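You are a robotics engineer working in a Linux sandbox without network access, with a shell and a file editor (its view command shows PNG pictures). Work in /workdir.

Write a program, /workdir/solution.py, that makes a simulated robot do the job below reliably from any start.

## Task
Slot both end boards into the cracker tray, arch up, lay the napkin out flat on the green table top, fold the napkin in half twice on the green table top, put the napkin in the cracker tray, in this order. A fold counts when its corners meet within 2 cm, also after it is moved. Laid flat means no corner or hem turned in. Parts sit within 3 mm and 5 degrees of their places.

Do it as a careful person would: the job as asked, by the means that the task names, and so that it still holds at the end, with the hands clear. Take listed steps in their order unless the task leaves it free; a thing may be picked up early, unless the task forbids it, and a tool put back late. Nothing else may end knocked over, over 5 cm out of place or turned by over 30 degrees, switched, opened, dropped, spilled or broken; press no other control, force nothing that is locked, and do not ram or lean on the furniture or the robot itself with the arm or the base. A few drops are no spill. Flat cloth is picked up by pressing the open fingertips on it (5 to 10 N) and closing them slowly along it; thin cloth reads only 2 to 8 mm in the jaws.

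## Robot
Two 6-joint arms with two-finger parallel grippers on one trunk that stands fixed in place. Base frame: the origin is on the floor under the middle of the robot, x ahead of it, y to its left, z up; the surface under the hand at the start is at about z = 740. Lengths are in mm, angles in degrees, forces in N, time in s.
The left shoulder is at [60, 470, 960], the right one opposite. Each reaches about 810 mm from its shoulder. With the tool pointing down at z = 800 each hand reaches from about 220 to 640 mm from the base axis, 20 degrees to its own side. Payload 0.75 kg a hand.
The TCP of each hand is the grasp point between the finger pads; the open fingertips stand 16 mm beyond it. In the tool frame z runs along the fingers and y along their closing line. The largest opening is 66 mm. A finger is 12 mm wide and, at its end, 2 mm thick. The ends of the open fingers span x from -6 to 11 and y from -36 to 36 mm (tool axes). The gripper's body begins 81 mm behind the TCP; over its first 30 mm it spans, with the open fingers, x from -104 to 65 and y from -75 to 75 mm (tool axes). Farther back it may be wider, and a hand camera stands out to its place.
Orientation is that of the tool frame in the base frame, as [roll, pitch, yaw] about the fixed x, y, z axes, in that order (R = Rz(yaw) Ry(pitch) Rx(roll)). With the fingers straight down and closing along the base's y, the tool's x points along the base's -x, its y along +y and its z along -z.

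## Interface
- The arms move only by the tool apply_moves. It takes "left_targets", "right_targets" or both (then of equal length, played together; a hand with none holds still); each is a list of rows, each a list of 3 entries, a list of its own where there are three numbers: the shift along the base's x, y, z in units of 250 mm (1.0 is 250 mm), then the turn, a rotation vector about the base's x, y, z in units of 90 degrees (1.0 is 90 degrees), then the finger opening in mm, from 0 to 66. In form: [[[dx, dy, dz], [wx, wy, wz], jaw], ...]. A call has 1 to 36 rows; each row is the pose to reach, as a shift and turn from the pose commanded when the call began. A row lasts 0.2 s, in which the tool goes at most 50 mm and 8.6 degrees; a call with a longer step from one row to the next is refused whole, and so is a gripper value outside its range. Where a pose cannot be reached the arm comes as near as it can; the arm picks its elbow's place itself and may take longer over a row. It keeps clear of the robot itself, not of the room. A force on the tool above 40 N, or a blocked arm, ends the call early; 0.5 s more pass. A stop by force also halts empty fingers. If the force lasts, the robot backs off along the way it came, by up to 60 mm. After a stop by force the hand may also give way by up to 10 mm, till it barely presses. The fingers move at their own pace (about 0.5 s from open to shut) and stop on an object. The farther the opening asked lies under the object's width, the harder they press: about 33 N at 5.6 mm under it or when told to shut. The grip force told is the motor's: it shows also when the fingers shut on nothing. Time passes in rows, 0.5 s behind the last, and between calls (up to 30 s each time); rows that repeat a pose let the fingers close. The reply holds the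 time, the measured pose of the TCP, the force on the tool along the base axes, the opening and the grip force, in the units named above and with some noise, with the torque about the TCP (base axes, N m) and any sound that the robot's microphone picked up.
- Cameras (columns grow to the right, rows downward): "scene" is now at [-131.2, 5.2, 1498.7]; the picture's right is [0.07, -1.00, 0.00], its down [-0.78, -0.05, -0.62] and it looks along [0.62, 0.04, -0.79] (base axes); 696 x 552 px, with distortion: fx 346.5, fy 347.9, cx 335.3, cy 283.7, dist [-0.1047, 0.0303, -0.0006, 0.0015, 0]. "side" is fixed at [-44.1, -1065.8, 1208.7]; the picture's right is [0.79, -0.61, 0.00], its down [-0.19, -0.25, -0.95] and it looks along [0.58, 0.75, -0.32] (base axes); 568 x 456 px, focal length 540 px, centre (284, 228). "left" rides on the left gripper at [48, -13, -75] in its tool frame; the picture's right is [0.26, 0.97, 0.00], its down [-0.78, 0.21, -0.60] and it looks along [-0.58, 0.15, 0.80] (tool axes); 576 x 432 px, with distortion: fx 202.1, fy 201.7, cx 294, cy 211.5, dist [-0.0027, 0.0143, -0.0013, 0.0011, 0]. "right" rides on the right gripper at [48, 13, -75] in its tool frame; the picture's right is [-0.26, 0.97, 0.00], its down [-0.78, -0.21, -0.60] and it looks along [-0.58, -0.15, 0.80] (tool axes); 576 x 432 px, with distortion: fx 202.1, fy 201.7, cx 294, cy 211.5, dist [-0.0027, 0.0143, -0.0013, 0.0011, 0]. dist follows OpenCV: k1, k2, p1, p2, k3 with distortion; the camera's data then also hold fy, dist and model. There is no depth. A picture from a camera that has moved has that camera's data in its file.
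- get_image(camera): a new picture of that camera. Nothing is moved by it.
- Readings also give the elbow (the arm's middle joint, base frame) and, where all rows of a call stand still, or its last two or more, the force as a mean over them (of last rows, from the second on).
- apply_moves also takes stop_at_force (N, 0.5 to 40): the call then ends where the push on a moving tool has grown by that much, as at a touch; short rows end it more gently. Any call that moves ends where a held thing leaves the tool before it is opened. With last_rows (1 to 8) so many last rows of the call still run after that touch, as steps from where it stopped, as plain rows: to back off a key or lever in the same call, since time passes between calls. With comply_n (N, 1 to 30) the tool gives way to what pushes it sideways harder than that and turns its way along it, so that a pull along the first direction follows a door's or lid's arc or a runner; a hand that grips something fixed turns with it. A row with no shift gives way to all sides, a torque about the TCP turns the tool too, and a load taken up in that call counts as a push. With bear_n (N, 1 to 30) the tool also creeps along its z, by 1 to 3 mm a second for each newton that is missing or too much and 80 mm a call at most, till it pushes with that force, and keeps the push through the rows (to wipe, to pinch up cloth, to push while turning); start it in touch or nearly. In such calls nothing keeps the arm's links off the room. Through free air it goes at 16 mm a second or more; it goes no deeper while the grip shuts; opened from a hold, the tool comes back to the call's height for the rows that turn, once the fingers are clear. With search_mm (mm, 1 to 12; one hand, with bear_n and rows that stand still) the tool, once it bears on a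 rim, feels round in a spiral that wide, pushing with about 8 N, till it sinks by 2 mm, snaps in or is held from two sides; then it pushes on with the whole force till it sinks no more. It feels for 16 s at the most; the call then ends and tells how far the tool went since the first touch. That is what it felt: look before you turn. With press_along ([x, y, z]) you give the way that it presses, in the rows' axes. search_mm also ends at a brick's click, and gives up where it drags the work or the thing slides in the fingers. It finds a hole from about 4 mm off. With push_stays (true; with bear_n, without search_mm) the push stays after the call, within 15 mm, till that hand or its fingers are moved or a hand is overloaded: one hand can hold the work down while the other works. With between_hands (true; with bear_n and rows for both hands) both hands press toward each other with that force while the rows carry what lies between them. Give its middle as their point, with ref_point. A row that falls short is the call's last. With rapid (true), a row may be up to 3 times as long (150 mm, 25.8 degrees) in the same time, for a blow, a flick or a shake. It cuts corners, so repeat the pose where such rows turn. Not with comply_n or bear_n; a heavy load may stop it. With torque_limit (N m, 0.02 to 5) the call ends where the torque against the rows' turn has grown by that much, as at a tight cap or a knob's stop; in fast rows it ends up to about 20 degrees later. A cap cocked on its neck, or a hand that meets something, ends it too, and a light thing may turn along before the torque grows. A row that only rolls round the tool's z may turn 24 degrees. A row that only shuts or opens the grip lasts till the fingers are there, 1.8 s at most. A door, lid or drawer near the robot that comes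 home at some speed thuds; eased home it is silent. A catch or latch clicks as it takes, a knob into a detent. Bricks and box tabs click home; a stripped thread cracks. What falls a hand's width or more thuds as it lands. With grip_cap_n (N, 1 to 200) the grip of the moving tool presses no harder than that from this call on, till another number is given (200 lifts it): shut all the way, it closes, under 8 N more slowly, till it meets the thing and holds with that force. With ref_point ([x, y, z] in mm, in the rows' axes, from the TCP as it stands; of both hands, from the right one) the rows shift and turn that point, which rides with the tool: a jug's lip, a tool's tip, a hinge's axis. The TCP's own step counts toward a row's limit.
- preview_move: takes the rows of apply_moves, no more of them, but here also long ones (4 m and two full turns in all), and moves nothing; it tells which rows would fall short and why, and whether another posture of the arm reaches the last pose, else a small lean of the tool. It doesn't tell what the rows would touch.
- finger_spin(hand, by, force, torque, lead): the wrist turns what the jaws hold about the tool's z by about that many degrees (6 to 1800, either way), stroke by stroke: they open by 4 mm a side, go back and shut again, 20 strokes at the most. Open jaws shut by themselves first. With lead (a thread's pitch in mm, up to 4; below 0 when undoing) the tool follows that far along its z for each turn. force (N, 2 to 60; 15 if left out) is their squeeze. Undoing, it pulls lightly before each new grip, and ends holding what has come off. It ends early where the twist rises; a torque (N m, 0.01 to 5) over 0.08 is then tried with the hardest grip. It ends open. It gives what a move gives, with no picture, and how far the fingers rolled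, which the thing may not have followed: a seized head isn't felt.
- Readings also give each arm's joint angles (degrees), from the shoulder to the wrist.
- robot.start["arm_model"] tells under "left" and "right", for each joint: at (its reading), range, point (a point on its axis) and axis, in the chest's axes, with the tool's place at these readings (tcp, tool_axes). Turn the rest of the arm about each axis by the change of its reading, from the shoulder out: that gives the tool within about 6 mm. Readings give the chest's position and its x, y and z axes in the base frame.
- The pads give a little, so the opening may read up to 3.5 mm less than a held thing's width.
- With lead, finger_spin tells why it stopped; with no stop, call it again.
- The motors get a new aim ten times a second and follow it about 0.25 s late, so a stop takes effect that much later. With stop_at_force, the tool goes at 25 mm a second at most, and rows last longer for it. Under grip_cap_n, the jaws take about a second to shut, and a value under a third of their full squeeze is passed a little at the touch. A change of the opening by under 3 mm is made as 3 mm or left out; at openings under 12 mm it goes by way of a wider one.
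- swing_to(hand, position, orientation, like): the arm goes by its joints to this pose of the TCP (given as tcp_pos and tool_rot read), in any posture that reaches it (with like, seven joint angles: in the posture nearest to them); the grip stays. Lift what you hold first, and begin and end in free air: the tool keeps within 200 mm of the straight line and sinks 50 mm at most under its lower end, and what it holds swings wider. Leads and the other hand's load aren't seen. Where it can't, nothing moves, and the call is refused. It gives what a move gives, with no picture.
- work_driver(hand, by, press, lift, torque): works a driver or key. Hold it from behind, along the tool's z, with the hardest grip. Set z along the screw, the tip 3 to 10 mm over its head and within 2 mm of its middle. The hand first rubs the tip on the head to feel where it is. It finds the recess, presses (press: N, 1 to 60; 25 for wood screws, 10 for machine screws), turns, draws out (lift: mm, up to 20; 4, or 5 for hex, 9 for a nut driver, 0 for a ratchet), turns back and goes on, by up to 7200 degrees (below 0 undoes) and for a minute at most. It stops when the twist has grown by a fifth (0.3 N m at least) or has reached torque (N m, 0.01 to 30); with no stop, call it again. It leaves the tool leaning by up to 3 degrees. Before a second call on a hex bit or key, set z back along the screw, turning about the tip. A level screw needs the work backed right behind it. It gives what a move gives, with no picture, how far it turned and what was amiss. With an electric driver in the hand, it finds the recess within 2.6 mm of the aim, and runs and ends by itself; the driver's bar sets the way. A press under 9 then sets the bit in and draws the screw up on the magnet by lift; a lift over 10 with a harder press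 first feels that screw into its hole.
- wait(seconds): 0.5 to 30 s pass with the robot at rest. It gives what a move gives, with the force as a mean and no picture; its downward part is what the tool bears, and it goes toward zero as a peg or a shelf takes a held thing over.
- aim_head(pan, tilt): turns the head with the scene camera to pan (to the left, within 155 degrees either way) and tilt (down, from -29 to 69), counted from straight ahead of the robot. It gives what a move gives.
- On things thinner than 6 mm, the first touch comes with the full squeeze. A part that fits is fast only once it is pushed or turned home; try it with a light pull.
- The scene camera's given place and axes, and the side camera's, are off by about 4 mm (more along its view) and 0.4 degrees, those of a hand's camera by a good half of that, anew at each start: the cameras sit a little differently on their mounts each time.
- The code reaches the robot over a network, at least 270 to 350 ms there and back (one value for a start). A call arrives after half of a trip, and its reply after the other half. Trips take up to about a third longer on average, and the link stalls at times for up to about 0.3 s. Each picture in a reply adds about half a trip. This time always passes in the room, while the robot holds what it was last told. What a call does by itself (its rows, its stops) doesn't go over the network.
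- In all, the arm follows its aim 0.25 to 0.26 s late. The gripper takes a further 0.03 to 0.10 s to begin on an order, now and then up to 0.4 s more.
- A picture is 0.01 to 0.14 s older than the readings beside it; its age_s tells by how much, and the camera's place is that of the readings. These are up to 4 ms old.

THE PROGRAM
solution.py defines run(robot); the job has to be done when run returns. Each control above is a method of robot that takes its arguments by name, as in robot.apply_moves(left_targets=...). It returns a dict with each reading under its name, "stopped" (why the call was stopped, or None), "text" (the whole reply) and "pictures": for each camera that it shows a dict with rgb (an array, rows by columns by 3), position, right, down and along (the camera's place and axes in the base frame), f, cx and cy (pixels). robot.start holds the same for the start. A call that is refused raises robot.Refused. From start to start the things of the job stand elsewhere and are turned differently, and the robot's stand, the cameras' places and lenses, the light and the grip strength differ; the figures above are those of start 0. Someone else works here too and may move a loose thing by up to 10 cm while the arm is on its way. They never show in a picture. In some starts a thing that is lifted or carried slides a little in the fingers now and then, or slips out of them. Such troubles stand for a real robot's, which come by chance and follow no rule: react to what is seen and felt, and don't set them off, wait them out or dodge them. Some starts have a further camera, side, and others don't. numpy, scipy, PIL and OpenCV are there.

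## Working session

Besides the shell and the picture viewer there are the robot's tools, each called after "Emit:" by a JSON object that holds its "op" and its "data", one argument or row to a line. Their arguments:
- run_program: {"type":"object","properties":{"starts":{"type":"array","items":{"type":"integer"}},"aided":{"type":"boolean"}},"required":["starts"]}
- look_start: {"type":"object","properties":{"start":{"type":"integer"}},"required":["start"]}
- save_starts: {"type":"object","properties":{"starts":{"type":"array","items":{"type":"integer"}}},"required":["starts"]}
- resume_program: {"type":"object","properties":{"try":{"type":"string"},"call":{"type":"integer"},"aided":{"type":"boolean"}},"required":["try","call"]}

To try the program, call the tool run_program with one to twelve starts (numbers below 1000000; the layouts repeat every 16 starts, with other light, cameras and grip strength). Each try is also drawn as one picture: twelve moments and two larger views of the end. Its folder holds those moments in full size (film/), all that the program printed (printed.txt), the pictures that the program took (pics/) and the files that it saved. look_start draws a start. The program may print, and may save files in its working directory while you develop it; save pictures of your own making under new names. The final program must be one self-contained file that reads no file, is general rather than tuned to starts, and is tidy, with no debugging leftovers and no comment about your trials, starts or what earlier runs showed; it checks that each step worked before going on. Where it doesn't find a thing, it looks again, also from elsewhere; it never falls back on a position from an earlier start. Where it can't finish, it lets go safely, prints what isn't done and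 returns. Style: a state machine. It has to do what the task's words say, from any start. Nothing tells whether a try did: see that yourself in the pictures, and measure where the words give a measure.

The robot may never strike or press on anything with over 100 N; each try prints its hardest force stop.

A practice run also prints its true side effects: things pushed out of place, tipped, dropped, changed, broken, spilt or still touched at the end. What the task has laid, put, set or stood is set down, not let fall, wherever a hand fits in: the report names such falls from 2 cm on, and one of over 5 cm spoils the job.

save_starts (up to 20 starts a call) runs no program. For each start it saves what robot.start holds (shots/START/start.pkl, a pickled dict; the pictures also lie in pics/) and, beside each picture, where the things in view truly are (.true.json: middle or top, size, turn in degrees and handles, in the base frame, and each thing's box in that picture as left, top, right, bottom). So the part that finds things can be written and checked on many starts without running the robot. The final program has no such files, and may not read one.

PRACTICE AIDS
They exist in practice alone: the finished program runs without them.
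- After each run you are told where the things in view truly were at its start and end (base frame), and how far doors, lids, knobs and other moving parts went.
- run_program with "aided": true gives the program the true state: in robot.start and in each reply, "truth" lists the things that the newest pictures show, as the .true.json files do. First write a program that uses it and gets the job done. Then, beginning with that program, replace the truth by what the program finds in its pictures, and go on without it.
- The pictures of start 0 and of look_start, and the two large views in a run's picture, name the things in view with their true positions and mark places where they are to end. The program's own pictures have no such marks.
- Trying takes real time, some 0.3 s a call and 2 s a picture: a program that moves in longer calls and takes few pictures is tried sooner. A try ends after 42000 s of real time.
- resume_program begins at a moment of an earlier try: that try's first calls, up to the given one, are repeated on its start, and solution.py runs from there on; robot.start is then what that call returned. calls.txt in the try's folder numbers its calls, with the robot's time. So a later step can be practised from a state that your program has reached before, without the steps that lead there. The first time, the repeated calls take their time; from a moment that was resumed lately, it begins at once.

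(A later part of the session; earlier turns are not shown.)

```bash
cd /workdir; cat src/d_survey.py src/e_reach.py
```

```text
# ---------------------------------------------------------------- the things, and finding them

WALL_TOP, TRAY_FLOOR, SLOT_Y, TRAY_INSIDE = 42.0, 8.0, 116.0, 104.0
BOARD_HALF, BOARD_HEIGHT, RACK_FLOOR, RACK_PITCH = 114.0, 58.0, 6.0, 22.0


def tray_parts():
    parts = [box([-125, 125], [-128, 128], [0, TRAY_FLOOR])]
    for sx in (1, -1):
        parts.append(box([115 * sx, 125 * sx], [-128, 128], [0, WALL_TOP]))
        for sy in (1, -1):
            for back, face, lip in ((128, 121.9, 123.9), (104, 110.1, 108.1)):
                xs = [107 * sx, 116 * sx]
                parts.append(np.vstack([box(xs, [back * sy, face * sy], [1, WALL_TOP - 6]),
                                        box(xs, [back * sy, lip * sy], [WALL_TOP])]))
    return parts


TRAY = Solid(tray_parts())
BOARD = Solid([np.vstack([box([-BOARD_HALF, BOARD_HALF], [-5, 5], [0, 36]),
                          box([-50, 50], [-5, 5], [BOARD_HEIGHT])])], 4.0)
RACK = Solid([box([-60, 60], [-38, 38], [0, RACK_FLOOR])]
             + [box([-60, 60], ys, [0, 18]) for ys in ([-38, -28.3], [-15.7, 15.7], [28.3, 38])])


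class Chart:
    """A level grid over the table, with rows along x and columns along y."""

    def __init__(self, x=(150, 1000), y=(-700, 750), cell=3.0):
        self.origin, self.cell = np.array([x[0], y[0]], float), cell
        self.x, self.y = np.meshgrid(np.arange(*x, cell), np.arange(*y, cell), indexing="ij")

    def pixels(self, shot, z):
        points = np.c_[self.x.ravel(), self.y.ravel(), np.full(self.x.size, z)]
        return shot.pixels(points).reshape(*self.x.shape, 2)

    def place(self, cells, z=TABLE_Z):
        """Base-frame points of (row, column) pairs."""
        cells = np.asarray(cells, float)
        return np.concatenate([self.origin + cells * self.cell, np.full(cells.shape[:-1] + (1,), z)], axis=-1)

    def cells(self, points):
        return (np.asarray(points, float)[..., :2] - self.origin) / self.cell

    def value(self, image, points):
        return ndimage.map_coordinates(np.asarray(image, np.float32), self.cells(points).T, order=1)

    def polygon(self, points):
        """The cells within the convex hull of these points."""
        mask = np.zeros(self.x.shape, np.uint8)
        cv2.fillConvexPoly(mask, cv2.convexHull(np.round(self.cells(points)[:, ::-1] * 16).astype(np.int32)), 1, shift=4)
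        return mask > 0


def patches(mask):
    """The connected parts of a mask, the largest first."""
    labels, count = ndimage.label(mask)
    sizes = np.bincount(labels.ravel(), minlength=count + 1)[1:]
    return [labels == k + 1 for k in np.argsort(-sizes)[:8]]


def green_likeness(shot):
    sunlight = 0.3 * np.clip(shot.yellow, 0, 0.2) + 0.1 * np.clip(shot.light - 1.15, 0, 0.3)
    return (np.clip((0.11 + sunlight - shot.red) / 0.04, 0, 1) * np.clip((shot.light - 0.3) / 0.1, 0, 1)
            * np.clip((shot.yellow + 0.2) / 0.06, 0, 1))


def table_region(shot, chart):
    """The bare green on the chart, and the whole table top that it spans."""
    pixels = chart.pixels(shot, TABLE_Z)
    green = ndimage.binary_opening((shot.sample(green_likeness(shot), pixels) > 0.5) & shot.clear(pixels), iterations=2)
    parts = patches(green)
    if not parts:
        raise Setback("the green table top is not in view")
    green = np.any([p for p in parts if p.sum() > 0.03 * parts[0].sum()], axis=0)
    corners = cv2.boxPoints(cv2.minAreaRect(np.argwhere(green).astype(np.float32)))
    return green, chart.polygon(chart.place(corners))


def on_table(T, shift=15.0, twist=5.0):
    """A frame that is free to slide and turn on the table."""
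    return Frame(pose([T[0, 3], T[1, 3], TABLE_Z], rot_z(yaw_of(T))), Play([shift, shift, 0], [0, 0, twist]))


def best_fit(shots, candidates, others=(), **options):
    """Fits each candidate list of bodies, leaving the cameras as they were; returns the best list and its agreement."""
    cameras, results = [shot.frame for shot in shots], []
    for bodies in candidates:
        for shot, camera in zip(shots, cameras):
            shot.frame = Frame(camera.world, camera.play and Play(camera.play.spread[:3], camera.play.spread[3:]))
        results.append((fit(shots, bodies, others, **options).mean(), bodies))
    for shot, camera in zip(shots, cameras):
        shot.frame = camera
    score, bodies = max(results, key=lambda result: result[0])
    return bodies, score


def rectangles(chart, votes, length, width, yaws):
    """(score, pose) of the best place at each yaw for a rectangle with votes inside it and none round it."""
    found, size = [], math.ceil((math.hypot(length, width) / 2 + 35) / chart.cell)
    for yaw in yaws:
        grid = np.stack(np.mgrid[-size:size + 1, -size:size + 1], axis=-1) * chart.cell @ rot_z(yaw)[:2, :2]
        beyond = (np.abs(grid) - [length / 2, width / 2]).max(axis=-1)
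        stencil = np.where(beyond < 0, 1.0, np.where(beyond < 23, -1.2, 0)).astype(np.float32)
        score = cv2.filter2D(votes.astype(np.float32), -1, stencil, borderType=cv2.BORDER_CONSTANT)
        found.append((score.max(), pose(chart.place(np.unravel_index(score.argmax(), score.shape)), rot_z(yaw))))
    return sorted(found, key=lambda item: -item[0])


def slot_pose(side):
    """A seated board in the tray's axes; side is -1 or 1 along the tray's y."""
    return pose([0, side * SLOT_Y, TRAY_FLOOR])


def tray_bodies(T, seated):
    """The tray near this pose, with boards in these slots."""
    frame = on_table(T)
    return [Body(TRAY, frame)] + [
        Body(BOARD, Frame(slot_pose(side), Play([0.7, 0.7, 0.2], [1, 0.1, 0.1]), frame)) for side in seated]


def find_tray(shot, seated=()):
    """The tray's pose from a picture of the whole table, or None."""
    chart = Chart(cell=5.0)
    table = ndimage.binary_dilation(table_region(shot, chart)[1], iterations=2)
    pixels = chart.pixels(shot, TABLE_Z + 20)
    votes = np.where(shot.clear(pixels), (shot.sample(wood_likeness(shot), pixels) - 0.5) * table, 0)
    T = rectangles(chart, votes, 254, 254, range(0, 90, 5))[0][1]
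    quarters = (0, 90, 180, 270) if len(seated) == 1 else (0, 90)
    candidates = [tray_bodies(T @ pose(rotation=rot_z(quarter)), seated) for quarter in quarters]
    bodies, score = best_fit([shot], candidates, outline=(10, 6, 3), edge=(2, 1.5))
    return bodies[0].frame.world if score > 0.5 else None


def rack_bodies(T, sides):
    """The rack near this pose, with a board in these of its slots (-1 and 1 along its y)."""
    frame = on_table(T, 20, 8)
    return [Body(RACK, frame)] + [
        Body(BOARD, Frame(pose([0, side * RACK_PITCH, RACK_FLOOR]), Play([8, 0.7, 0.1], [2, 0.1, 0.3]), frame))
        for side in sides]


def find_rack(shot, sides, tray):
    """The bodies of the rack and its boards (its y points away from the robot) beside the tray's, or None."""
    chart = Chart(cell=4.0)
    pixels = chart.pixels(shot, TABLE_Z + 35)
    table = table_region(shot, chart)[1] & ~chart.polygon(apply(tray[0].frame.world, box([-135, 135], [-140, 140], [0])))
    votes = np.where(shot.clear(pixels), np.where(table, shot.sample(board_likeness(shot), pixels), 0) - 0.35, 0)
    candidates = []
    for _, T in rectangles(chart, votes, 215, 10 + 40 * len(sides), range(-180, 0, 6))[:2]:
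        candidates += [rack_bodies(T @ pose([0, off - RACK_PITCH * np.mean(sides), 0]), sides) for off in (-10, 0, 10)]
    bodies, score = best_fit([shot], candidates, tray, outline=(8, 5, 3), edge=(2, 1.5))
    return bodies if score > 0.45 else None


def measure_mount(shot, arm):
    """Where the hand's camera sits, from the fingers' outline in its picture."""
    camera, hidden = shot.frame, shot.hidden
    shot.frame, shot.hidden = Frame(camera.guess, Play([1.6, 1.6, 3.0])), np.zeros_like(hidden)
    blades = [Body(Solid([part], 2.0, above=-14.0), Frame(pose())) for part in finger_parts([BLADE], arm.gap)]
    score = fit([shot], blades, outline=(14, 8, 4), edge=(2.5, 2), likeness=finger_likeness).mean()
    change, shot.frame, shot.hidden = shot.frame.play.change[:3], camera, hidden
    return change if score > 0.45 else None


def calibrate(rig, scene, views, tray):
    """Finds joint offsets and camera mounts from views of the tray; views are (arm, joint readings, shot, mount)."""
    joints = {arm: [Play(0, np.eye(3)[axis] * spread) for axis, spread in zip(JOINT_AXES, (1.2, 0.6, 0.6, 3, 2, 3))]
              for arm in (rig.left, rig.right)}
    seen = {arm: [m for a, _, _, m in views if a is arm and m is not None] for arm in joints}
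    mounts = {arm: (pose(np.median(seen[arm], axis=0)), Play([0.5, 0.5, 0.8], 0.25)) if seen[arm]
              else (pose(), Play([1.6, 1.6, 3.0], 0.25)) for arm in joints}
    body = Body(TRAY, on_table(tray))
    targets = []
    for arm, q, shot, _ in views:
        targets.append(shot.frame.world)
        links = [pose(SHOULDER[arm.name], rot_z(q[0])), pose((0, 0, 0), rot_y(q[1])), pose(UPPER_ARM, rot_y(q[2])),
                 pose(UP * FOREARM, rot_z(q[3])), pose((0, 0, 0), rot_y(q[4])), pose((0, 0, 0), rot_z(q[5]))]
        frame = None
        for link, play in zip(links, joints[arm]):
            frame = Frame(link, play, frame)
        hand = Frame(pose(UP * WRIST_TO_TCP), Play(0.5, 0.2), frame)
        shot.frame = Frame(shot.frame.guess @ mounts[arm][0], mounts[arm][1], hand)
    scene.frame = Frame(scene.frame.guess, Play([2.5, 2.5, 5.0], 0.3))
    shots = [shot for _, _, shot, _ in views]
    measures = []
    for shot, target in zip(shots, targets):
        chain, shot.frame = shot.frame, Frame(target)
        measures.append(Edges(shot, body, [body]))
        measures[-1].seek_edge(2)
        shot.frame = chain
    for scale in (30, 8, 2):
        adjust(measures, scale)
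    fit([scene], [Body(TRAY, Frame(body.frame.world))], outline=(5, 3), edge=())
    scores = fit([scene] + shots, [body], edge=(2, 1.5))
    if scores.min() < 0.4:
        raise Setback("the views of the tray do not agree")
    for arm in joints:
        arm.offsets = np.array([play.change[3 + axis] for axis, play in zip(JOINT_AXES, joints[arm])])
        arm.mount = mounts[arm][0] @ mounts[arm][1].matrix
    rig.head_error, rig.head_doubt = scene.frame.play.matrix, (1.0, 0.12)
    return body.frame.world


# ---------------------------------------------------------------- the table at one look, and where the hands can go

PLATFORM_X, PLATFORM_TOP, LOW_THINGS = 180.0, 820.0, 68.0
DOWN = [0.0, 0.0, -1.0]


def tip_pose(point, yaw, lean=0.0, toward=None):
    """Like tool_pose, for the point between the fingertips."""
    return tool_pose(point, yaw, lean, toward) @ pose([-PAD_X, 0, -TIP])


def tip_of(T):
    return apply(T, [PAD_X, 0, TIP])


def hand_points(gap):
    """Points on the outside of the hand behind the fingertips, in the tool's axes."""
    half, carriers = gap / 2, min(gap / 2 + 56, 75)
    return np.vstack([box([-8, 16], [-half - 11, half + 11], [-5]), box([-17, 23], [-half - 24, half + 24], [-30]),
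                      box([-25, 31], [-carriers, 0, carriers], [-48]), box([76], [-25, 0, 25], [-72, -110]),
                      box([-35, 15, 62], [-76, -38, 0, 38, 76], [-78, -110]),
                      box([-106, -70], [-35, 0, 35], [-92, -130, -170, -215])])


def cloth_mask(shot, chart, z, allowed):
    """The chart's cells that the gingham covers: its yellow checks and what is not green round them."""
    pixels = chart.pixels(shot, z)
    red, yellow, light = (shot.sample(image, pixels) for image in (shot.red, shot.yellow, shot.light))
    other = (red > 0.095) & shot.clear(pixels) & allowed
    checks = other & (yellow > 0.3) & (red < 0.42) & (light > 0.4)
    pale = other & (red < 0.24) & (light > 0.7)
    near = 18 / chart.cell
    parts = patches(grown(checks & grown(pale, near), 1.9 * near) & grown(other, -1))
    if not parts:
        return None
    core = max(parts, key=lambda part: np.sum(part & checks))
    if np.sum(core & checks) * chart.cell ** 2 < 250:
        return None
    return ndimage.binary_fill_holes(grown(core, 1) & other)


class Table:
    """The table top in a picture of the scene camera: the napkin, the free space and the height of all else."""

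    def __init__(self, shot, tray):
        self.chart = chart = Chart((60, 960), (-760, 760), 2.0)
        green, top = table_region(shot, chart)
        pixels = chart.pixels(shot, TABLE_Z)
        light = shot.sample(shot.light, pixels)
        lit = (green & (light > 0.8)).sum(axis=1)
        self.near = chart.x[np.argmax(lit > 0.45 * np.maximum(green.sum(axis=1), 200)), 0]
        top &= chart.x >= self.near
        rim = apply(tray, box([-127, 127], [-130, 130], [0, 45]))
        beside = ~chart.polygon(np.vstack([rim, shot.on_level(shot.pixels(rim))]))
        self.cloth = cloth_mask(shot, chart, TABLE_Z + 1, grown(top, 12) & beside)
        free = green | ~shot.clear(pixels) | (False if self.cloth is None else grown(self.cloth, 4))
        free = grown(grown(free, 4), -4) & beside & top
        front = (chart.x < self.near + 8) & (chart.y < chart.y[top].max() - 10)
        self.berth = chart.cell * ndimage.distance_transform_edt(free | front & beside)
        depth = chart.cell * ndimage.distance_transform_edt(~(free | front))
        paper = grown(grown(~free & (shot.sample(shot.yellow, pixels) < -0.09) & (light > 0.85), -3), 24)
        height = np.where(paper | ~top, np.minimum(3.3 * depth, 280), np.minimum(8 * depth, LOW_THINGS))
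        height[~beside] = LOW_THINGS
        height[chart.x < PLATFORM_X + 6] = PLATFORM_TOP - TABLE_Z
        self.height = TABLE_Z + ndimage.maximum_filter(height, 7)

    def at(self, image, points):
        cells = np.clip(self.chart.cells(points).round().astype(int), 0, np.array(image.shape) - 1)
        return image[cells[..., 0], cells[..., 1]]

    def admits(self, T, gap):
        """Whether a hand at this pose keeps clear of the table and of what stands on it."""
        points = apply(T, hand_points(gap))
        return np.all(points[:, 2] > self.at(self.height, points) + 4)

    def stances(self, arm, point, along, gap, skews=(0,)):
        """(cost, pose) for both fingertips on the table at a point, closing along a bearing."""
        found = []
        for skew in skews:
            for yaw in (along + skew + 90, along + skew - 90):
                for lean in range(-35, 36, 5):
                    T = tip_pose([point[0], point[1], TABLE_Z], yaw, lean)
                    slack = min(arm.slack(T), arm.slack(shifted(T, UP * 45)))
                    if slack > 3 and self.admits(T, gap):
                        roll = max(abs(arm.joints(T)[5]) - 100, 0) / 50
                        found.append(((lean / 25) ** 2 + (skew / 15) ** 2 + max(14 - slack, 0) / 6 + roll ** 2, T))
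        return found

    def holds(self, arm, point, yaw, last):
        """(cost, pose) for the shut fingertips at a point in the air, coming from the last pose."""
        found, outward = [], bearing(np.asarray(point) - SHOULDER[arm.name])
        roll = arm.joints(last)[5]
        for lean, side in [(0, 0)] + [(a, b) for a in range(8, 73, 8) for b in (0, -35, 35, -70, 70, -120, 120, 180)
                                      if abs(b) < 60 or a < 40]:
            T = tip_pose(point, yaw, lean, outward + side)
            slack = arm.slack(T)
            if slack > 4 and abs(arm.joints(T)[5] - roll) < 120 and self.admits(T, 12):
                found.append((lean / 30 + apart(T, last)[1] / 60 + max(14 - slack, 0) / 4, T))
        return found

    def carry(self, start, stations):
        """Paths of poses from the start poses through stations (per arm: fingertip point and yaw), or None."""
        paths, last = {arm: [] for arm in start}, start
        for station in stations:
            found = best_together({arm: self.holds(arm, *station[arm], last[arm]) for arm in start}, 12)
            if found is None or any(arm.slack(blend(last[arm], T, part)) < 1
                                    for arm, T in found[1].items() for part in (0.25, 0.5, 0.75)):
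                return None
            last = found[1]
            for arm, T in last.items():
                paths[arm].append(T)
        return paths


def hands_apart(poses, gap):
    if len(poses) < 2:
        return True
    return spatial.distance.cdist(*(apply(T, hand_points(gap)) for T in poses)).min() > 36


def best_together(options, gap):
    """The cheapest (cost, pose per arm) of each arm's options with which the hands keep apart, or None."""
    lists = [sorted(found, key=lambda option: option[0])[:24] for found in options.values()]
    for choice in sorted(itertools.product(*lists), key=lambda choice: sum(option[0] for option in choice)):
        if hands_apart([option[1] for option in choice], gap):
            return sum(option[0] for option in choice), {arm: option[1] for arm, option in zip(options, choice)}
    return None
```

```bash
cd /workdir; cat src/g_cloth.py src/h_job.py
```

```text
# ---------------------------------------------------------------- the napkin

SIDE = 330.0
PINCH_GAP, PINCH_FORCE, HEM_INSET = 46.0, 12.0, 9.0
HANG = SIDE / 2 - 18


class Cloth:
    """The napkin's outline on the table, and the four straight sides that fit it best."""

    def __init__(self, chart, mask):
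        self.chart, self.area = chart, mask.sum() * chart.cell ** 2
        self.depth = chart.cell * (ndimage.distance_transform_edt(mask) - ndimage.distance_transform_edt(~mask))
        contour = max(cv2.findContours(mask.astype(np.uint8), cv2.RETR_LIST, cv2.CHAIN_APPROX_NONE)[0], key=len)
        self.outline = ndimage.gaussian_filter1d(chart.place(contour[:, 0, ::-1]), 1.0, axis=0, mode="wrap")
        self.middle = chart.place(np.argwhere(mask).mean(axis=0))
        self.hull = self.outline[spatial.ConvexHull(self.outline[:, :2]).vertices]
        self.corners, self.ragged = self.fit_sides()
        self.lengths = np.linalg.norm(np.roll(self.corners, -1, axis=0) - self.corners, axis=1)
        self.blunt = spatial.distance.cdist(self.corners, self.outline).min(axis=1)

    def fit_sides(self):
        """Corners (counter-clockwise from near right), and how far the outline strays from the side after each."""
        yaw = wrap(cv2.minAreaRect(self.hull[:, :2].astype(np.float32))[2], 90)
        normals = np.array([heading(yaw - 90 + 90 * k) for k in range(4)])
        behind = (self.outline @ normals.T).max(axis=0) - self.outline @ normals.T
        lines, ragged = [], []
        for k, normal in enumerate(normals):
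            along = np.cross(UP, normal)
            points = self.outline[behind.argmin(axis=1) == k]
            if len(points) < 8:
                points = self.outline[np.argsort(behind[:, k])[:8]]
            u, v = points @ along, points @ normal
            slope, level = 0.0, np.percentile(v, 70)
            for scale in (12, 6, 3, 2):
                slope, level = np.polyfit(u, v, 1, w=1 / (1 + ((v - slope * u - level) / scale) ** 2))
            slope = np.clip(slope, -0.6, 0.6)
            lines.append(np.r_[(normal - slope * along)[:2], level])
            ragged.append(np.percentile(np.abs(v - slope * u - level), 97))
        lines = np.array(lines)
        corners = [np.linalg.solve(lines[[k - 1, k], :2], lines[[k - 1, k], 2]) for k in range(4)]
        return np.c_[corners, np.full(4, TABLE_Z)], np.array(ragged)

    def spot(self, target, along, gap, margin):
        """The point nearest the target at which both open fingertips stand this far inside the outline."""
        steps = np.arange(-90, 91, 2.0)
        points = (target + np.stack(np.meshgrid(steps, steps, [0.0]), axis=-1)).reshape(-1, 3)
        depth = [self.chart.value(self.depth, points + part * gap / 2 * heading(along)) for part in (-1, 0, 1)]
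        points = points[np.min(depth, axis=0) >= margin + self.chart.cell / 2]
        return points[np.linalg.norm(points - target, axis=1).argmin()] if len(points) else None


class Lay:
    """A way to lay down cloth that hangs from the hands: they come down while they draw it along the table."""

    def __init__(self, end, line, way, run):
        self.end, self.line, self.run = np.array([end[0], end[1], TABLE_Z]), line, run
        self.across, self.travel = heading(line), heading(line + 90 * way)

    def rectangle(self, width, length):
        """Points round the patch of table that reaches back from the hands' last place."""
        u, v = np.meshgrid(np.linspace(-length, 0, 13), np.linspace(-width / 2, width / 2, 13))
        rim = (np.abs(v) == width / 2) | (u == 0) | (u == -length)
        return self.end + u[rim, None] * self.travel + v[rim, None] * self.across

    def course(self, length, last):
        """Places of the point between the hands, from hanging free to this height over the table."""
        tail = max(self.run - 25 - 1.15 * length, 12)
        marks = [(self.run, length + 24), (self.run - 25, length - 2),
                 ((self.run - 25 + tail) / 2, (length + last) / 2 + 2), (tail, last + 8), (0, last)]
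        return [self.end - back * self.travel + UP * height for back, height in marks]


class Pair:
    """Two hands that hold cloth between them, and how each is turned to the line from right to left."""

    def __init__(self, poses):
        self.poses = poses
        left, right = (tip_of(T) for _, T in sorted(poses.items(), key=lambda item: item[0].name))
        self.middle, self.line, self.span = (left + right) / 2, bearing(left - right), np.linalg.norm((left - right)[:2])

    def station(self, middle, line=None, wider=0.0):
        swing = 0.0 if line is None else wrap(line - self.line)
        half = heading(self.line + swing) * (self.span + wider) / 2
        return {arm: (middle + (half if arm.name == "left" else -half) + UP * arm.floor, tool_yaw(T) + swing)
                for arm, T in self.poses.items()}


class Hands:
    """What the fingers do with cloth."""

    def __init__(self, rig):
        self.rig = rig

    def approach(self, poses, jaw):
        self.rig.travel({arm: shifted(T, UP * 45) for arm, T in poses.items()}, jaw=jaw, height=860)
        self.lower(poses)

    def lower(self, poses):
        self.rig.move({arm: shifted(T, UP * (arm.floor + 12)) for arm, T in poses.items()}, speed=120)
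        self.rig.move({arm: shifted(T, UP * (arm.floor + 3)) for arm, T in poses.items()}, speed=50)

    def feel_floor(self, arms):
        """Notes the height at which the fingertips read when they bear on the table."""
        for arm in arms:
            edge = apply(arm.pose, box([-1.0, 9.4], [0.0], [TIP]))[:, 2].min() - TABLE_Z - 0.5
            arm.floor = float(np.clip(edge, -7.0, arm.floor + 6.0))

    def pinch(self, poses, gap=PINCH_GAP):
        """Bears on the cloth with the open fingertips and shuts them; returns the arms that hold nothing."""
        rows = {arm: [(arm.q, gap)] * 3 + [(arm.q, 0.0)] for arm in poses}
        self.rig.play(rows, bear_n=PINCH_FORCE, press_along=DOWN)
        self.feel_floor(poses)
        return [arm for arm in poses if arm.gap < 1.2]

    def take(self, poses, tries):
        self.approach(poses, PINCH_GAP)
        empty = self.pinch(poses)
        for _ in range(tries - 1):
            if empty:
                self.rig.play({arm: [(arm.q, PINCH_GAP + 8)] for arm in empty}, bear_n=6, press_along=DOWN)
                empty = self.pinch(empty, PINCH_GAP + 8)
        if empty:
            self.rig.play({arm: [(arm.q, PINCH_GAP)] for arm in poses}, bear_n=6, press_along=DOWN)
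            raise Setback("the fingers did not get hold of the napkin")

    def follow(self, paths, first, last, **options):
        """Moves along a stretch of planned paths with the cloth in the fingers."""
        reply = self.rig.move({arm: path[first:last] for arm, path in paths.items()}, **options)
        if reply["stopped"] or any(arm.gap < 0.9 for arm in paths):
            raise Setback("the napkin slipped from the fingers")
        if any(apart(arm.pose, path[first:last][-1])[0] > 30 for arm, path in paths.items()):
            raise Setback("the hands fell short with the napkin")

    def release(self, arms, sweep=(0.0, 0.0, 0.0)):
        """Opens the fingers a little and draws them off the cloth."""
        self.rig.grip(arms, 16.0)
        self.rig.move({arm: [arm.nearest(shifted(arm.pose, np.add(sweep, UP * 6))),
                             arm.nearest(shifted(arm.pose, np.add(sweep, UP * 60)))] for arm in arms}, speed=110)

    def lay(self, lay, paths):
        """Lifts the cloth, lays it down along the planned paths and lets go."""
        self.follow(paths, 0, 2, speed=120)
        self.follow(paths, 2, 4, speed=140, hold=2)
        self.follow(paths, 4, None, speed=100)
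        self.release(list(paths), 14 * lay.travel)

    def draw(self, paths):
        """Sets the fingertips on the cloth and slides it along the table."""
        start = {arm: path[0] for arm, path in paths.items()}
        self.approach(start, 20.0)
        self.rig.play({arm: [(arm.q, 20.0)] * 2 for arm in paths}, bear_n=4, press_along=DOWN)
        self.rig.move({arm: [shifted(T, UP * (arm.tip[2] - TABLE_Z)) for T in path[1:]] for arm, path in paths.items()},
                      speed=110, bear_n=4, press_along=DOWN)
        self.rig.move({arm: arm.nearest(shifted(arm.pose, UP * 50)) for arm in paths})


def fold_grasp(table, arms, ends, skews=(0, -12, 12, -24, 24)):
    """The best (cost, poses) to pinch a fold line at the two hems where it ends, or None."""
    found = []
    for order in (ends, ends[::-1]):
        inward = unit(order[1] - order[0])
        if inward @ [0.9, 1, 0] > 0.35 * math.sqrt(1.81):
            continue
        options = {arm: [option for skew in skews for option in table.stances(
            arm, end + sign * inward * (HEM_INSET + PINCH_GAP / 2 * math.sin(math.radians(abs(skew)))),
            bearing(inward) + 90, PINCH_GAP, [skew])] for arm, end, sign in zip(arms, order, (1, -1))}
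        found.append(best_together(options, PINCH_GAP))
    return min((f for f in found if f), key=lambda f: f[0], default=None)


def lays(table, width, length, lines, runs, overhang=0.0, ways=(1, -1)):
    """All lays, each with the longest run that it has room for, that leave cloth of this size on the free table."""
    for line, way in itertools.product(lines, ways):
        ends = np.stack(np.meshgrid(np.arange(236, 700, 12.0), np.arange(-130, 300, 12.0), [0.0]), axis=-1).reshape(-1, 1, 3)
        shape = Lay((0, 0), line, way, 0)
        patch = ends + shape.rectangle(width, length)
        free = (patch[..., 0].min(axis=1) > table.near + 6 - overhang) & (table.at(table.berth, patch).min(axis=1) >= 12)
        longest = np.zeros(len(ends))
        for run in sorted(runs):
            swept = ends + shape.rectangle(width, run)
            free &= (swept[..., 0].min(axis=1) > PLATFORM_X + 35) & (table.at(table.berth, swept).min(axis=1) >= 8)
            longest[free] = run
        yield from (Lay(end[0], line, way, run) for end, run in zip(ends, longest) if run)


def plan_carry(table, pair, lay, length, last):
    """Paths that lift held cloth of this length, take it to the lay's start and lay it down; or None."""
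    course = lay.course(length, last)
    top = np.array([pair.middle[0], pair.middle[1], course[0][2]])
    swing = wrap(lay.line - pair.line)
    stations = [pair.station(pair.middle + UP * 30), pair.station(top), pair.station((top + course[0]) / 2, pair.line + swing / 2)]
    return table.carry(pair.poses, stations + [pair.station(place, lay.line) for place in course])


def first_plans(table, pair, ranked, length, last, outlook, tries=10, enough=0.6):
    """The best (cost, lay, paths) of the first few (cost, lay) that are unlike each other; outlook adds a cost."""
    plans, tried = [], []
    for cost, lay in sorted(ranked, key=lambda item: item[0]):
        if len(tried) >= 6 * tries or len(plans) and (len(tried) >= tries or min(plans, key=lambda p: p[0])[0] < cost + enough):
            break
        if any(np.linalg.norm(lay.end - other.end) + 100 * np.linalg.norm(lay.travel - other.travel) < 22 for other in tried):
            continue
        tried.append(lay)
        ahead = outlook(lay)
        paths = plan_carry(table, pair, lay, length, last) if ahead < np.inf else None
        if paths:
            plans.append((cost + ahead, lay, paths))
    return min(plans, key=lambda plan: plan[0], default=None)


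def plan_fold(table, arms, corners, second):
    """(grasp poses, lay, paths) that halve cloth with these corners across its longer sides, or across either."""
    middles = (corners + np.roll(corners, -1, axis=0)) / 2
    choices = sorted((middles[[0, 2]], middles[[1, 3]]), key=lambda ends: np.linalg.norm(ends[0] - ends[1]))
    grasps = [grasp for grasp in (fold_grasp(table, arms, ends) for ends in choices[:1 if second else 2]) if grasp]

    def second_fold(lay):
        grasp = fold_grasp(table, arms, np.array([lay.end + 8 * lay.travel, lay.end - HANG * lay.travel]), (0,))
        return np.inf if grasp is None else 0.4 * grasp[0]

    for _, poses in sorted(grasps, key=lambda grasp: grasp[0]):
        pair = Pair(poses)
        lines = pair.line + (np.arange(-45, 46, 15) if second else np.arange(-90, 91, 10))
        goal = np.array([400, 20, TABLE_Z] if second else [430, 75, TABLE_Z])
        ranked = [((np.linalg.norm(lay.end - 70 * lay.travel - goal) / 60) ** 2 + (290 - lay.run) / 50
                   + (wrap(lay.line - pair.line) / 50) ** 2 + (0 if second else (wrap(lay.line - 90) / 30) ** 2), lay)
                  for lay in lays(table, pair.span + 20, HANG + 8, lines, (210, 235, 260, 290))]
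        plan = first_plans(table, pair, ranked, HANG, 6, (lambda lay: 0.0) if second else second_fold)
        if plan:
            return poses, plan[1], plan[2]
    raise Setback("there is no way to fold the napkin where it lies")


# ---------------------------------------------------------------- the job

class Job:
    """The state machine: each state is a method that returns the name of the next."""

    def __init__(self, robot):
        self.rig = Rig(robot)
        self.left, self.right = self.rig.left, self.rig.right
        self.joiner, self.hands = Joiner(self.rig, self.right), Hands(self.rig)
        self.tray, self.seated, self.racked = None, [], [-1, 1]
        self.table, self.cloth, self.folds = None, None, 0
        self.slot, self.rack_moved, self.setbacks = None, pose(), {}

    def run(self):
        state = "orient"
        while state != "done":
            try:
                state = getattr(self, state)()
            except Setback as setback:
                print(f"{state}: {setback}")
                self.setbacks[state] = self.setbacks.get(state, 0) + 1
                if self.setbacks[state] > 4:
                    break

    def park(self, *arms):
        """Takes the hands up and aside, out of the scene camera's view of the table."""
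        goals = {arm: tool_pose([270, 480 if arm is self.left else -520, 1080], 180) for arm in arms}
        goals = {arm: T for arm, T in goals.items() if apart(arm.pose, T)[0] > 30}
        if goals:
            self.rig.travel(goals)

    def survey(self):
        """A picture of the table, with the tray's place brought up to date."""
        shot = self.rig.look()
        if self.tray is not None:
            tray = tray_bodies(self.tray[0].frame.world, self.seated)
            if best_fit([shot], [tray], outline=(5, 3), edge=(2, 1.5))[1] > 0.55:
                self.tray = tray
                return shot
        T = find_tray(shot, self.seated)
        if T is None:
            raise Setback("the tray is not to be seen")
        self.tray = tray_bodies(T, self.seated)
        return shot

    def orient(self):
        """Finds the tray, and calibrates both arms and all cameras on it."""
        rig, left, right = self.rig, self.left, self.right
        self.park(left, right)
        rig.call("aim_head", pan=0.0, tilt=52.0)
        self.survey()
        tray = self.tray[0].frame.world
        middle, views = tray[:3, 3] + UP * 20, []
        for group in ([(right, middle + [-80, -40, 350], 180, 8), (left, [380, 330, 1000], 90, 52)],
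                      [(right, middle + [-60, 230, 260], 90, 48)],
                      [(right, middle + [40, -120, 280], 90, 0), (left, [450, 150, 1000], 45, 50)],
                      [(right, middle + [-100, -200, 300], 230, 45), (left, [330, 20, 1000], 100, 45)]):
            rig.travel({arm: arm.nearest(viewing_pose(middle, np.array(eye), yaw, slant)) for arm, eye, yaw, slant in group})
            for arm, *_ in group:
                shot = rig.look(arm, 15, 5)
                mount = measure_mount(shot, arm)
                if fit([shot], [Body(TRAY, Frame(tray))], outline=(40, 30, 20, 10, 5)).min() > 0.5:
                    views.append((arm, arm.q.copy(), shot, mount))
        self.park(left, right)
        self.tray = tray_bodies(calibrate(rig, rig.look(), views, tray), ())
        return "fetch_board"

    def fetch_board(self):
        """Takes the nearest board out of the rack."""
        self.park(self.right)
        shot = self.survey()
        rack = find_rack(shot, self.racked, self.tray)
        if rack is None:
            raise Setback("the rack is not to be seen")
        self.slot = self.free_slots(rack[0].frame.world)[0]
        rack = self.joiner.take(rack, *plan_fetch(self.right, rack, self.tray, self.slot), self.tray)
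        table = Table(shot, self.tray[0].frame.world)
        move, T = plan_pull(self.right, rack, self.joiner.grip, self.tray, table, self.rack_moved)
        if not np.allclose(move, pose()):
            self.joiner.pull(T)
            self.rack_moved = self.rack_moved @ move
        self.racked = self.racked[1:]
        self.joiner.lift()
        return "seat_board"

    def free_slots(self, rack):
        """The empty slots, the one farther from the rack first."""
        tray = self.tray[0].frame.world
        return sorted({-1, 1} - set(self.seated), key=lambda side: -apart(tray @ slot_pose(side), rack)[0])

    def seat_board(self):
        """Slots the board in the hand into the tray."""
        if self.setbacks.get("seat_board"):
            self.survey()
        ways = ways_to_seat(self.right, self.right.pose, self.joiner.grip, self.tray, self.slot)
        if not ways:
            raise Setback("the slot is out of reach")
        tray = self.joiner.seat(self.tray, ways[0][1], self.seated)
        self.seated.append(self.slot)
        self.tray = tray_bodies(tray[0].frame.world, self.seated)
        return "fetch_board" if self.racked else "spread"

    def view_napkin(self):
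        self.park(self.left, self.right)
        self.table = Table(self.survey(), self.tray[0].frame.world)
        if self.table.cloth is None:
            raise Setback("the napkin is not to be seen")
        self.cloth = Cloth(self.table.chart, self.table.cloth)

    def fold(self):
        """Pinches the napkin's middle line at both ends, lifts it and lays the doubled cloth down."""
        self.view_napkin()
        poses, lay, paths = plan_fold(self.table, (self.left, self.right), self.cloth.corners, self.folds == 1)
        self.hands.take(poses, 3)
        self.hands.lay(lay, paths)
        self.folds += 1
        return "fold" if self.folds < 2 else "stow"

    def spread(self):
        self.park(self.right)
        self.survey()
        return "done"


def run(robot):
    Job(robot).run()
```

```bash
cd /workdir; cat dev/harness.py dev/trace.py dev/e12.py dev/e13.py dev/v.py dev/u.py dev/m.py build.sh; cat dev/common.py
```

```text
# ================= dev harness (not part of the final program)
import pickle, time, traceback, os, sys
np.set_printoptions(precision=1, suppress=True, linewidth=200)
def _strip(r):
    r = dict(r)
    if r.get("pictures"): r["pictures"] = {k: {a: b for a, b in p.items() if a != "rgb"} for k, p in r["pictures"].items()}
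    return r
class Recorder:
    def __init__(s, robot):
        s._r, s.start, s.Refused = robot, robot.start, robot.Refused
        s.log = [("start", {}, _strip(robot.start), 0)]; s.truth = robot.start.get("truth"); s.t0 = time.time(); s.time = robot.start.get("time", 0)
        s.out = open("dev.txt", "w")
    def __getattr__(s, name):
        def f(**k):
            t = time.time()
            try: r = getattr(s._r, name)(**k)
            except s.Refused as e:
                s.log.append((name, k, {"refused": str(e)}, time.time() - t)); s.note("REFUSED", name, str(e)[:300]); raise
            s.log.append((name, k, _strip(r), time.time() - t))
            if r.get("truth"): s.truth = r["truth"]
            s.time = r.get("time", s.time)
            if r.get("stopped"): s.note("  stopped:", str(r["stopped"])[:200])
            for l in r.get("text", "").split("\n"):
                if "reach" in l or "sound" in l or "heard" in l: s.note("  text:", l[:200])
            return r
        return f
    def thing(s, name): return [t for t in s.truth or [] if t["name"] == name and "centre" in t]
    def note(s, *a):
        print("[%d t%.0f r%.0f]" % (len(s.log) - 1, s.time, time.time() - s.t0), *a, file=s.out); s.out.flush()
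    def save(s): pickle.dump(s.log, open("log.pkl", "wb"))
R = None
def note(*a): R.note(*a)
def keep(rig, extra=None):
    pickle.dump(dict(head=rig.head_error, extra=extra, arms={a.name: (a.offsets, a.mount, a.side, a.jaw) for a in (rig.left, rig.right)}), open("state_%d.pkl" % (len(R.log) - 1), "wb"))
    R.note("kept state")
def restore(rig, path):
    d = pickle.load(open(path, "rb")); rig.head_error = d["head"]; rig.head_doubt=(1.0,0.12)
    for a in (rig.left, rig.right): a.offsets, a.mount, a.side, a.jaw = d["arms"][a.name]
    return d["extra"]
def run(robot):
    global R
    R = Recorder(robot)
    try: experiment(R)
    except Exception:
        R.note(traceback.format_exc()); print(traceback.format_exc()[-600:])
    finally:
        R.save(); print("calls", len(R.log) - 1, "sim %.0f real %.0f" % (R.time, time.time() - R.t0))
def wrapm(owner,name,after=None,before=None):
    f=getattr(owner,name) if not isinstance(owner,dict) else owner[name]
    def g(*a,**k):
        if before: before(*a,**k)
        try: r=f(*a,**k)
        except Setback as e:
            note('SETBACK in',name,e); raise
        if after: after(r,*a,**k)
        return r
    if isinstance(owner,dict): owner[name]=g
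    else: setattr(owner,name,g)
def tb():
    return [(t['name'][:5],t['centre'],t['yaw'],t['tilt']) for n in ('cracker tray','end board') for t in R.thing(n)]
def keepjob(J):
    d=dict(head=J.rig.head_error,arms={a.name:(a.offsets,a.mount,a.side,a.jaw) for a in (J.left,J.right)},floor=(J.left.floor,J.right.floor),
      tray=None if J.tray is None else J.tray[0].frame.world,extra=None if J.tray is None else J.tray[0].frame.world,grip=J.joiner.grip,
      vars={k:v for k,v in vars(J).items() if k not in('rig','left','right','joiner','hands','tray','table','cloth','plan')})
    try: pickle.dump(d,open('state_%d.pkl'%(len(R.log)-1),'wb'))
    except Exception as e: note('keep failed',e)
    R.save()
def restorejob(J,path):
    d=pickle.load(open(path,'rb')); restore(J.rig,path); vars(J).update(d.get('vars',{}))
    J.tray=tray_bodies(d['extra'],J.seated); J.joiner.grip=d.get('grip'); J.left.floor,J.right.floor=d.get('floor',(0,0))
def trace_states():
    for n in STATES:
        wrapm(Job,n,before=lambda J,n=n:(note('=====',n),keepjob(J)))
STATES=[n for n in ('orient','fetch_board','seat_board','spread','gather','assess','lay_flat','smooth','fold','stow','inspect','finish') if hasattr(Job,n)]
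def watch_after(r,J,shots,free,others=()):
    held=[b for b in free if b.frame.parent is shots[0].hand]
    D=inverse(J.drift)@J.arm.pose
    note('watch',(r*100).round().tolist(),'drift',D[:3,3]-J.arm.pose[:3,3],turn_vector(J.drift[:3,:3].T))
    note('   fit',[(b.frame.world[:3,3].round(1).tolist(),round(yaw_of(b.frame.world),1)) for b in free],[b.frame.play.change for b in held],'true',tb())
wrapm(Joiner,'measure',watch_after)
wrapm(Joiner,'go',lambda r,J,path,**k:note('go err',(inverse(J.drift)@J.arm.pose)[:3,3]-path[-1][:3,3],turn_vector((inverse(J.drift)@J.arm.pose)[:3,:3]@path[-1][:3,:3].T),'F',J.arm.force,'gap',J.arm.gap))
wrapm(Joiner,'take',lambda r,J,*a:note('took gap',J.arm.gap,'F',J.arm.force,J.grip[:3,3],tb()))
wrapm(Joiner,'pull',lambda r,J,*a:note('pulled',tb()))
wrapm(Joiner,'lift',lambda r,J,*a:note('lifted',J.arm.gap,tb()))
wrapm(Joiner,'seat',lambda r,J,*a:note('seated',tb()))
wrapm(globals(),'plan_pull',lambda r,*a:note('plan pull',r[0][1,3],yaw_of(r[0])))
wrapm(globals(),'calibrate',lambda r,rig,sc,views,t:note('calib',len(views),r[:3,3],yaw_of(r),rig.left.offsets,rig.right.offsets,tb()))
wrapm(Job,'survey',lambda r,J:note('survey',J.tray[0].frame.world[:2,3],round(yaw_of(J.tray[0].frame.world),1),tb()))
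trace_states()
wrapm(Rig,'travel',lambda r,g,goals,**k:note('travel err',*[(a.pose[:3,3]-T[:3,3],round(apart(a.pose,T)[1],1)) for a,T in goals.items()]))
def nap():
    n=R.thing('napkin')
    return (n[0]['own_corners'],'top',n[0]['top_z'],'open',n[0]['lies_open']) if n else ('unseen',)
def naps():
    n=R.thing('napkin')
    if not n: return 'unseen'
    C=np.array(n[0]['own_corners']); D=spatial.distance.pdist(C)
    return ' '.join('(%d,%d,%d)'%(c[0],c[1],c[2]-740) for c in C)+' top %d open %.2f d %s'%(n[0]['top_z']-740,n[0]['lies_open'],np.sort(D).round().astype(int))
def st(arms): return ' '.join('%s tip %s F %s gap %.1f fl %.1f'%(a.name[0],a.tip.round(),a.force.round(),a.gap,a.floor) for a in arms)
def view_after(r,J):
    c=J.cloth; note('VIEW',naps()); note('   cloth',c.corners[:,:2].round().astype(int).tolist(),'len',c.lengths.round(),'blunt',c.blunt.round(),'rag',c.ragged.round(),'area %.2f'%(c.area/SIDE**2))
wrapm(Job,'view_napkin',view_after)
wrapm(Hands,'pinch',lambda r,H,poses,*a:note('pinch',st(poses),naps()))
wrapm(Hands,'follow',lambda r,H,paths,*a,**k:note('follow',st(paths),naps()))
wrapm(Hands,'release',lambda r,H,arms,*a,**k:note('released',naps()))
wrapm(Hands,'draw',lambda r,H,paths,*a,**k:note('drawn',naps()))
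wrapm(Hands,'lay',before=lambda H,lay,paths,*a,**k:note('lay',lay.end[:2],'line %d travel %s run %d'%(lay.line,lay.travel[:2],lay.run)))
def experiment(R):
    J=Job(R); J.run(); keepjob(J); print(J.seated,J.setbacks)
def experiment(R):
    J=Job(R); restore(J.rig,'/workdir/runs/006_start9/state_16.pkl'); J.left.side*=0; J.right.side*=0; J.left.jaw=J.right.jaw=24
    J.fold(); J.fold(); J.view_napkin(); keepjob(J)
from u import *
import re
for f in sorted(glob.glob('/workdir/src/[b-y]_*.py')): exec(compile(open(f).read(),f,'exec'))
def draw(shot,bodies,others=(),k=2,crop=None):
    im=cv2.resize(shot.rgb[:,:,::-1].astype(np.uint8),None,fx=k,fy=k,interpolation=cv2.INTER_CUBIC)
    for c in cv2.findContours(shot.hidden,cv2.RETR_LIST,cv2.CHAIN_APPROX_NONE)[0]: cv2.polylines(im,[c*k],True,(255,128,0),1)
    A=[]
    for b in bodies:
        e=Edges(shot,b,list(bodies)+list(others))
        if not len(e.at): continue
        e.seek_edge(1.5); A.append(e.at)
        for p,w,m in zip(e.at,e.weight/e.density,e.misses()):
            cv2.circle(im,tuple(np.round(((p+.5)*k-.5)*16).astype(int)),14,(255,255,0) if w>.3 and abs(m)<.8 else (0,0,255),-1,cv2.LINE_AA,4)
    if crop and A:
        A=np.vstack(A); a=np.maximum((A.min(0)-crop)*k,0).astype(int); b=((A.max(0)+crop)*k).astype(int); im=im[a[1]:b[1],a[0]:b[0]]
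    return im
class Fake:
    class Refused(Exception): pass
    def __init__(s,start): s.start=start
    def get_image(s,camera): return {'pictures':s.start['pictures']}
def start_rig(s): return Rig(Fake(pickle.load(open(f'/workdir/shots/{s}/start.pkl','rb'))))
def start_truth(s): return json.load(open(f'/workdir/shots/{s}/pics/000_scene.true.json'))['things']
def load_log(run):
    d=glob.glob(f'/workdir/runs/{run}*')[0] if not os.path.isdir(run) else run
    L=pickle.load(open(d+'/log.pkl','rb')); files=sorted(glob.glob(d+'/pics/*.png'))
    by={}
    for f in files: by.setdefault(os.path.basename(f)[:-4].split('_')[1],[]).append(f)
    for cam,fs in by.items():
        ents=[e[2]['pictures'][cam] for e in L if cam in (e[2].get('pictures') or {})]
        for p,f in zip(ents[::-1],fs[::-1]): p['rgb']=cv2.imread(f)[:,:,::-1].copy(); p['file']=f
    return L
class Replay:
    class Refused(Exception): pass
    def __init__(s,L,at=0):
        s.L=L; s.k=at
        s.start=[e[2] for e in L[:at+1] if 'left_tcp_pos' in e[2]][-1]; s.truth=L[at][2].get('truth')
    def thing(s, name): return [t for t in s.truth or [] if t["name"] == name and "centre" in t]
    def __getattr__(s,name):
        def f(**k):
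            s.k+=1; n,_,r,_=s.L[s.k]
            assert n==name,(s.k,n,name)
            if 'refused' in r: raise s.Refused(r['refused'])
            if r.get('truth'): s.truth=r['truth']
            return r
        return f
def restore(rig, path):
    d = pickle.load(open(path, "rb")); rig.head_error = d["head"]; rig.head_doubt=(1.0,0.12)
    for a in (rig.left, rig.right): a.offsets, a.mount, a.side, a.jaw = d["arms"][a.name]
    return d["extra"]
def shot_at(L,k,state=None,**kw):
    g=Rig(Replay(L,k-1))
    if state: restore(g,state)
    cam=L[k][1]['camera']
    return g,g.look(None if cam=='scene' else getattr(g,cam),**kw)
import sys,pickle,glob,json,os; sys.path.insert(0,'/workdir/src')
from a_geom import *
np.set_printoptions(precision=2,suppress=True,linewidth=200)
def rd(r,h): return pose(r[h+'_tcp_pos'],Rotation.from_euler('xyz',r[h+'_tool_rot'],degrees=True).as_matrix())
def plot(series,size=(420,260),title=''):
    W,H=size; im=np.full((H,W,3),255,np.uint8)
    X=np.concatenate([s[0] for s in series]); Y=np.concatenate([s[1] for s in series])
    x0,x1,y0,y1=X.min(),X.max()+1e-6,Y.min(),Y.max()+1e-6
    for k,s in enumerate(series):
        P=np.c_[30+(np.array(s[0])-x0)/(x1-x0)*(W-40),H-20-(np.array(s[1])-y0)/(y1-y0)*(H-40)].astype(np.int32)
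        c=[(0,0,200),(200,0,0),(0,150,0),(0,0,0)][k%4]
        if len(s)<3: cv2.polylines(im,[P],False,c,1,cv2.LINE_AA)
        for p in P: cv2.circle(im,tuple(map(int,p)),2,c,-1)
    cv2.putText(im,'%s x[%.1f,%.1f] y[%.1f,%.1f]'%(title,x0,x1,y0,y1),(2,12),0,.42,(0,0,0),1,cv2.LINE_AA)
    return im
def grid(ims,n):
    h=max(i.shape[0] for i in ims); w=max(i.shape[1] for i in ims)
    o=np.zeros((h*((len(ims)+n-1)//n),w*n,3),np.uint8)
    for k,i in enumerate(ims): o[k//n*h:k//n*h+i.shape[0],k%n*w:k%n*w+i.shape[1]]=i
    return o
# montage of a run's pictures: m.py run [first] [last]
from u import *
d=glob.glob('/workdir/runs/'+sys.argv[1]+'*')[0]; fs=sorted(glob.glob(d+'/pics/*.png'))[int(sys.argv[2]) if len(sys.argv)>2 else 0:int(sys.argv[3]) if len(sys.argv)>3 else None]
ims=[]
for f in fs:
    im=cv2.imread(f)
    im=cv2.resize(im[110:400,70:490],(504,348),interpolation=cv2.INTER_CUBIC) if 'scene' in f else im[:348,36:540].copy()
    cv2.putText(im,os.path.basename(f)[:-4],(3,14),0,.5,(0,0,255),1,cv2.LINE_AA); ims.append(im)
cv2.imwrite('/workdir/v/a.png',grid(ims,3))
#!/bin/bash
# build.sh            -> final program;  build.sh dev/x.py ... -> with harness and experiment
cd /workdir
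if [ $# -eq 0 ]; then cat src/[a-z]_*.py > solution.py; else cat src/[a-z]_*.py dev/harness.py "$@" > solution.py; fi
python3 -m py_compile solution.py && rm -rf __pycache__; wc -l solution.py
def park(rig, arms=None):
    goals={a:tool_pose([270,480 if a is rig.left else -520,1080],180) for a in arms or (rig.left,rig.right)}
    rig.travel(goals,jaw=66)
def do_calib(rig):
    L,Rr=rig.left,rig.right
    park(rig); rig.call("aim_head",pan=0.0,tilt=52.0)
    scene=rig.look(); tray=find_tray(scene); c=tray[:3,3]+UP*20
    views=[]
    plan=[[(Rr,c+[-80,-40,350],180,8),(L,np.array([380,330,1000]),90,52)],
          [(Rr,c+[-60,230,260],90,48)],
          [(Rr,c+[40,-120,280],90,0),(L,np.array([450,150,1000]),45,50)],
          [(Rr,c+[-100,-200,300],230,45),(L,np.array([330,20,1000]),100,45)]]
    for group in plan:
        rig.travel({a:viewing_pose(c,eye,yaw,sl) for a,eye,yaw,sl in group})
        for a,*_ in group:
            sh=rig.look(a,15,5); m=measure_mount(sh,a)
            sc=fit([sh],[Body(TRAY,Frame(tray))],outline=(40,30,20,10,5))
            note(a.name,'view',sc*100,sh.hand.play.change,m)
            if sc.min()>0.5: views.append((a,a.q.copy(),sh,m))
    park(rig)
    scene=rig.look()
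    tray=calibrate(rig,scene,views,tray)
    note('tray',tray[:3,3],yaw_of(tray),R.thing('cracker tray'),L.offsets,Rr.offsets,rig.head_error[:3,3],turn_vector(rig.head_error[:3,:3]))
    keep(rig,tray)
    return tray
def status(tag,*arms):
    note(tag,*[x for a in arms for x in (a.name,'tip',a.tip,'F',a.force,'gap',a.gap)])
def napkin():
    n=R.thing('napkin')[0]; note('napkin',n['own_corners'],'top',n['top_z'],'open',n['lies_open']); return np.array(n['own_corners']),np.array(n['centre'])
LAYOUT={(418.0, -350.0): 0, (449.0, -191.0): 1, (420.0, -344.0): 2, (424.0, -257.0): 3, (351.0, -256.0): 4, (412.0, -325.0): 5, (352.0, -332.0): 6, (462.0, -347.0): 7, (374.0, -252.0): 8, (362.0, -301.0): 9, (358.0, -330.0): 10, (400.0, -270.0): 11, (409.0, -299.0): 12, (363.0, -240.0): 13, (420.0, -298.0): 14, (360.0, -174.0): 15}
def layout():
    c=R.thing('cracker tray')[0]['centre']; return LAYOUT[min(LAYOUT,key=lambda k:abs(k[0]-c[0])+abs(k[1]-c[1]))]
def topview(rig,name,arm=None):
    sh=rig.look(arm); ch=Chart((190,690),(-150,500),1.0)
    cv2.imwrite(name+'.png',sh.sample(sh.rgb,ch.pixels(sh,741))[::-1,::-1,::-1].astype(np.uint8)); napkin()
def lean_for(a,p,yaw,want=12):
    best=max((min(a.slack(tip_pose(p,yaw,l)),want)-0.05*abs(l),l) for l in range(-35,36,5))
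    return best[1]
def pinch2(rig,goals,opening=40,force=7):
    """goals: arm -> (point, yaw)"""
    G={a:(np.array([p[0],p[1],TABLE_Z]),yaw) for a,(p,yaw) in goals.items()}
    lean={a:lean_for(a,p+UP*30,yaw,20) for a,(p,yaw) in G.items()}
    at=lambda h:{a:tip_pose(p+UP*h,yaw,lean[a]) for a,(p,yaw) in G.items()}
    rig.travel(at(50),jaw=opening,height=850); rig.move(at(12),speed=100); rig.move(at(3),speed=50)
    todo=list(G)
    rig.play({a:[(a.q,opening)]*3 for a in todo},bear_n=force,press_along=[0,0,-1]); status('bear',*G)
    for k in range(4):
        t=R.time; rig.play({a:[(a.q,0)] for a in todo},bear_n=force,press_along=[0,0,-1]); status('shut %.1fs'%(R.time-t),*G)
        todo=[a for a in todo if a.gap<1.2]
        if not todo: break
        rig.play({a:[(a.joints(a.pose@pose([0,0,TIP])@pose((0,0,0),rot_x([1,-2,1,0][k]))@pose([0,0,-TIP])),opening+6)]*3 for a in todo},bear_n=force,press_along=[0,0,-1])
    else: raise Setback('pinch')
    rig.move(at(40),speed=100); status('lifted',*G)
    return lean
def reach(a,p,yaw,least=0):
    p=np.array(p,float); to=bearing(p-SHOULDER[a.name])
    for l in range(least,70,2):
        T=tip_pose(p,yaw,l,to)
        if a.slack(T)>9: return T
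    raise Setback('reach %s'%p)
PD=dict(press_along=[0,0,-1])
def low(a,p,yaw,h=0.0):
    p=np.array([p[0],p[1],TABLE_Z+h]); to=bearing(p-SHOULDER[a.name])
    for l in range(0,60,2):
        if a.slack(tip_pose(p+UP*max(40-h,0),yaw,l,to))>9: return tip_pose(p,yaw,l,to)
    raise Setback('reach %s'%p)
def touch(rig,goals,jaw,force,**k):
    rig.travel({a:low(a,p,yaw,40) for a,(p,yaw) in goals.items()},jaw=jaw,height=830)
    rig.move({a:[low(a,p,yaw,12),low(a,p,yaw,4)] for a,(p,yaw) in goals.items()},speed=80)
    rig.play({a:[(a.q,jaw)]*3 for a in goals},bear_n=force,**PD,**k); status('touch',*goals)
def slide(rig,goals,force,speed=80):
    rig.move({a:shifted(a.pose,[p[0]-a.tip[0],p[1]-a.tip[1],0]) if yaw is None else low(a,p,yaw,a.tip[2]-TABLE_Z) for a,(p,yaw) in goals.items()},speed=speed,bear_n=force,**PD); status('slid',*goals)
def rise(rig,arms,h=50):
    rig.move({a:shifted(a.pose,UP*h) for a in arms})
```

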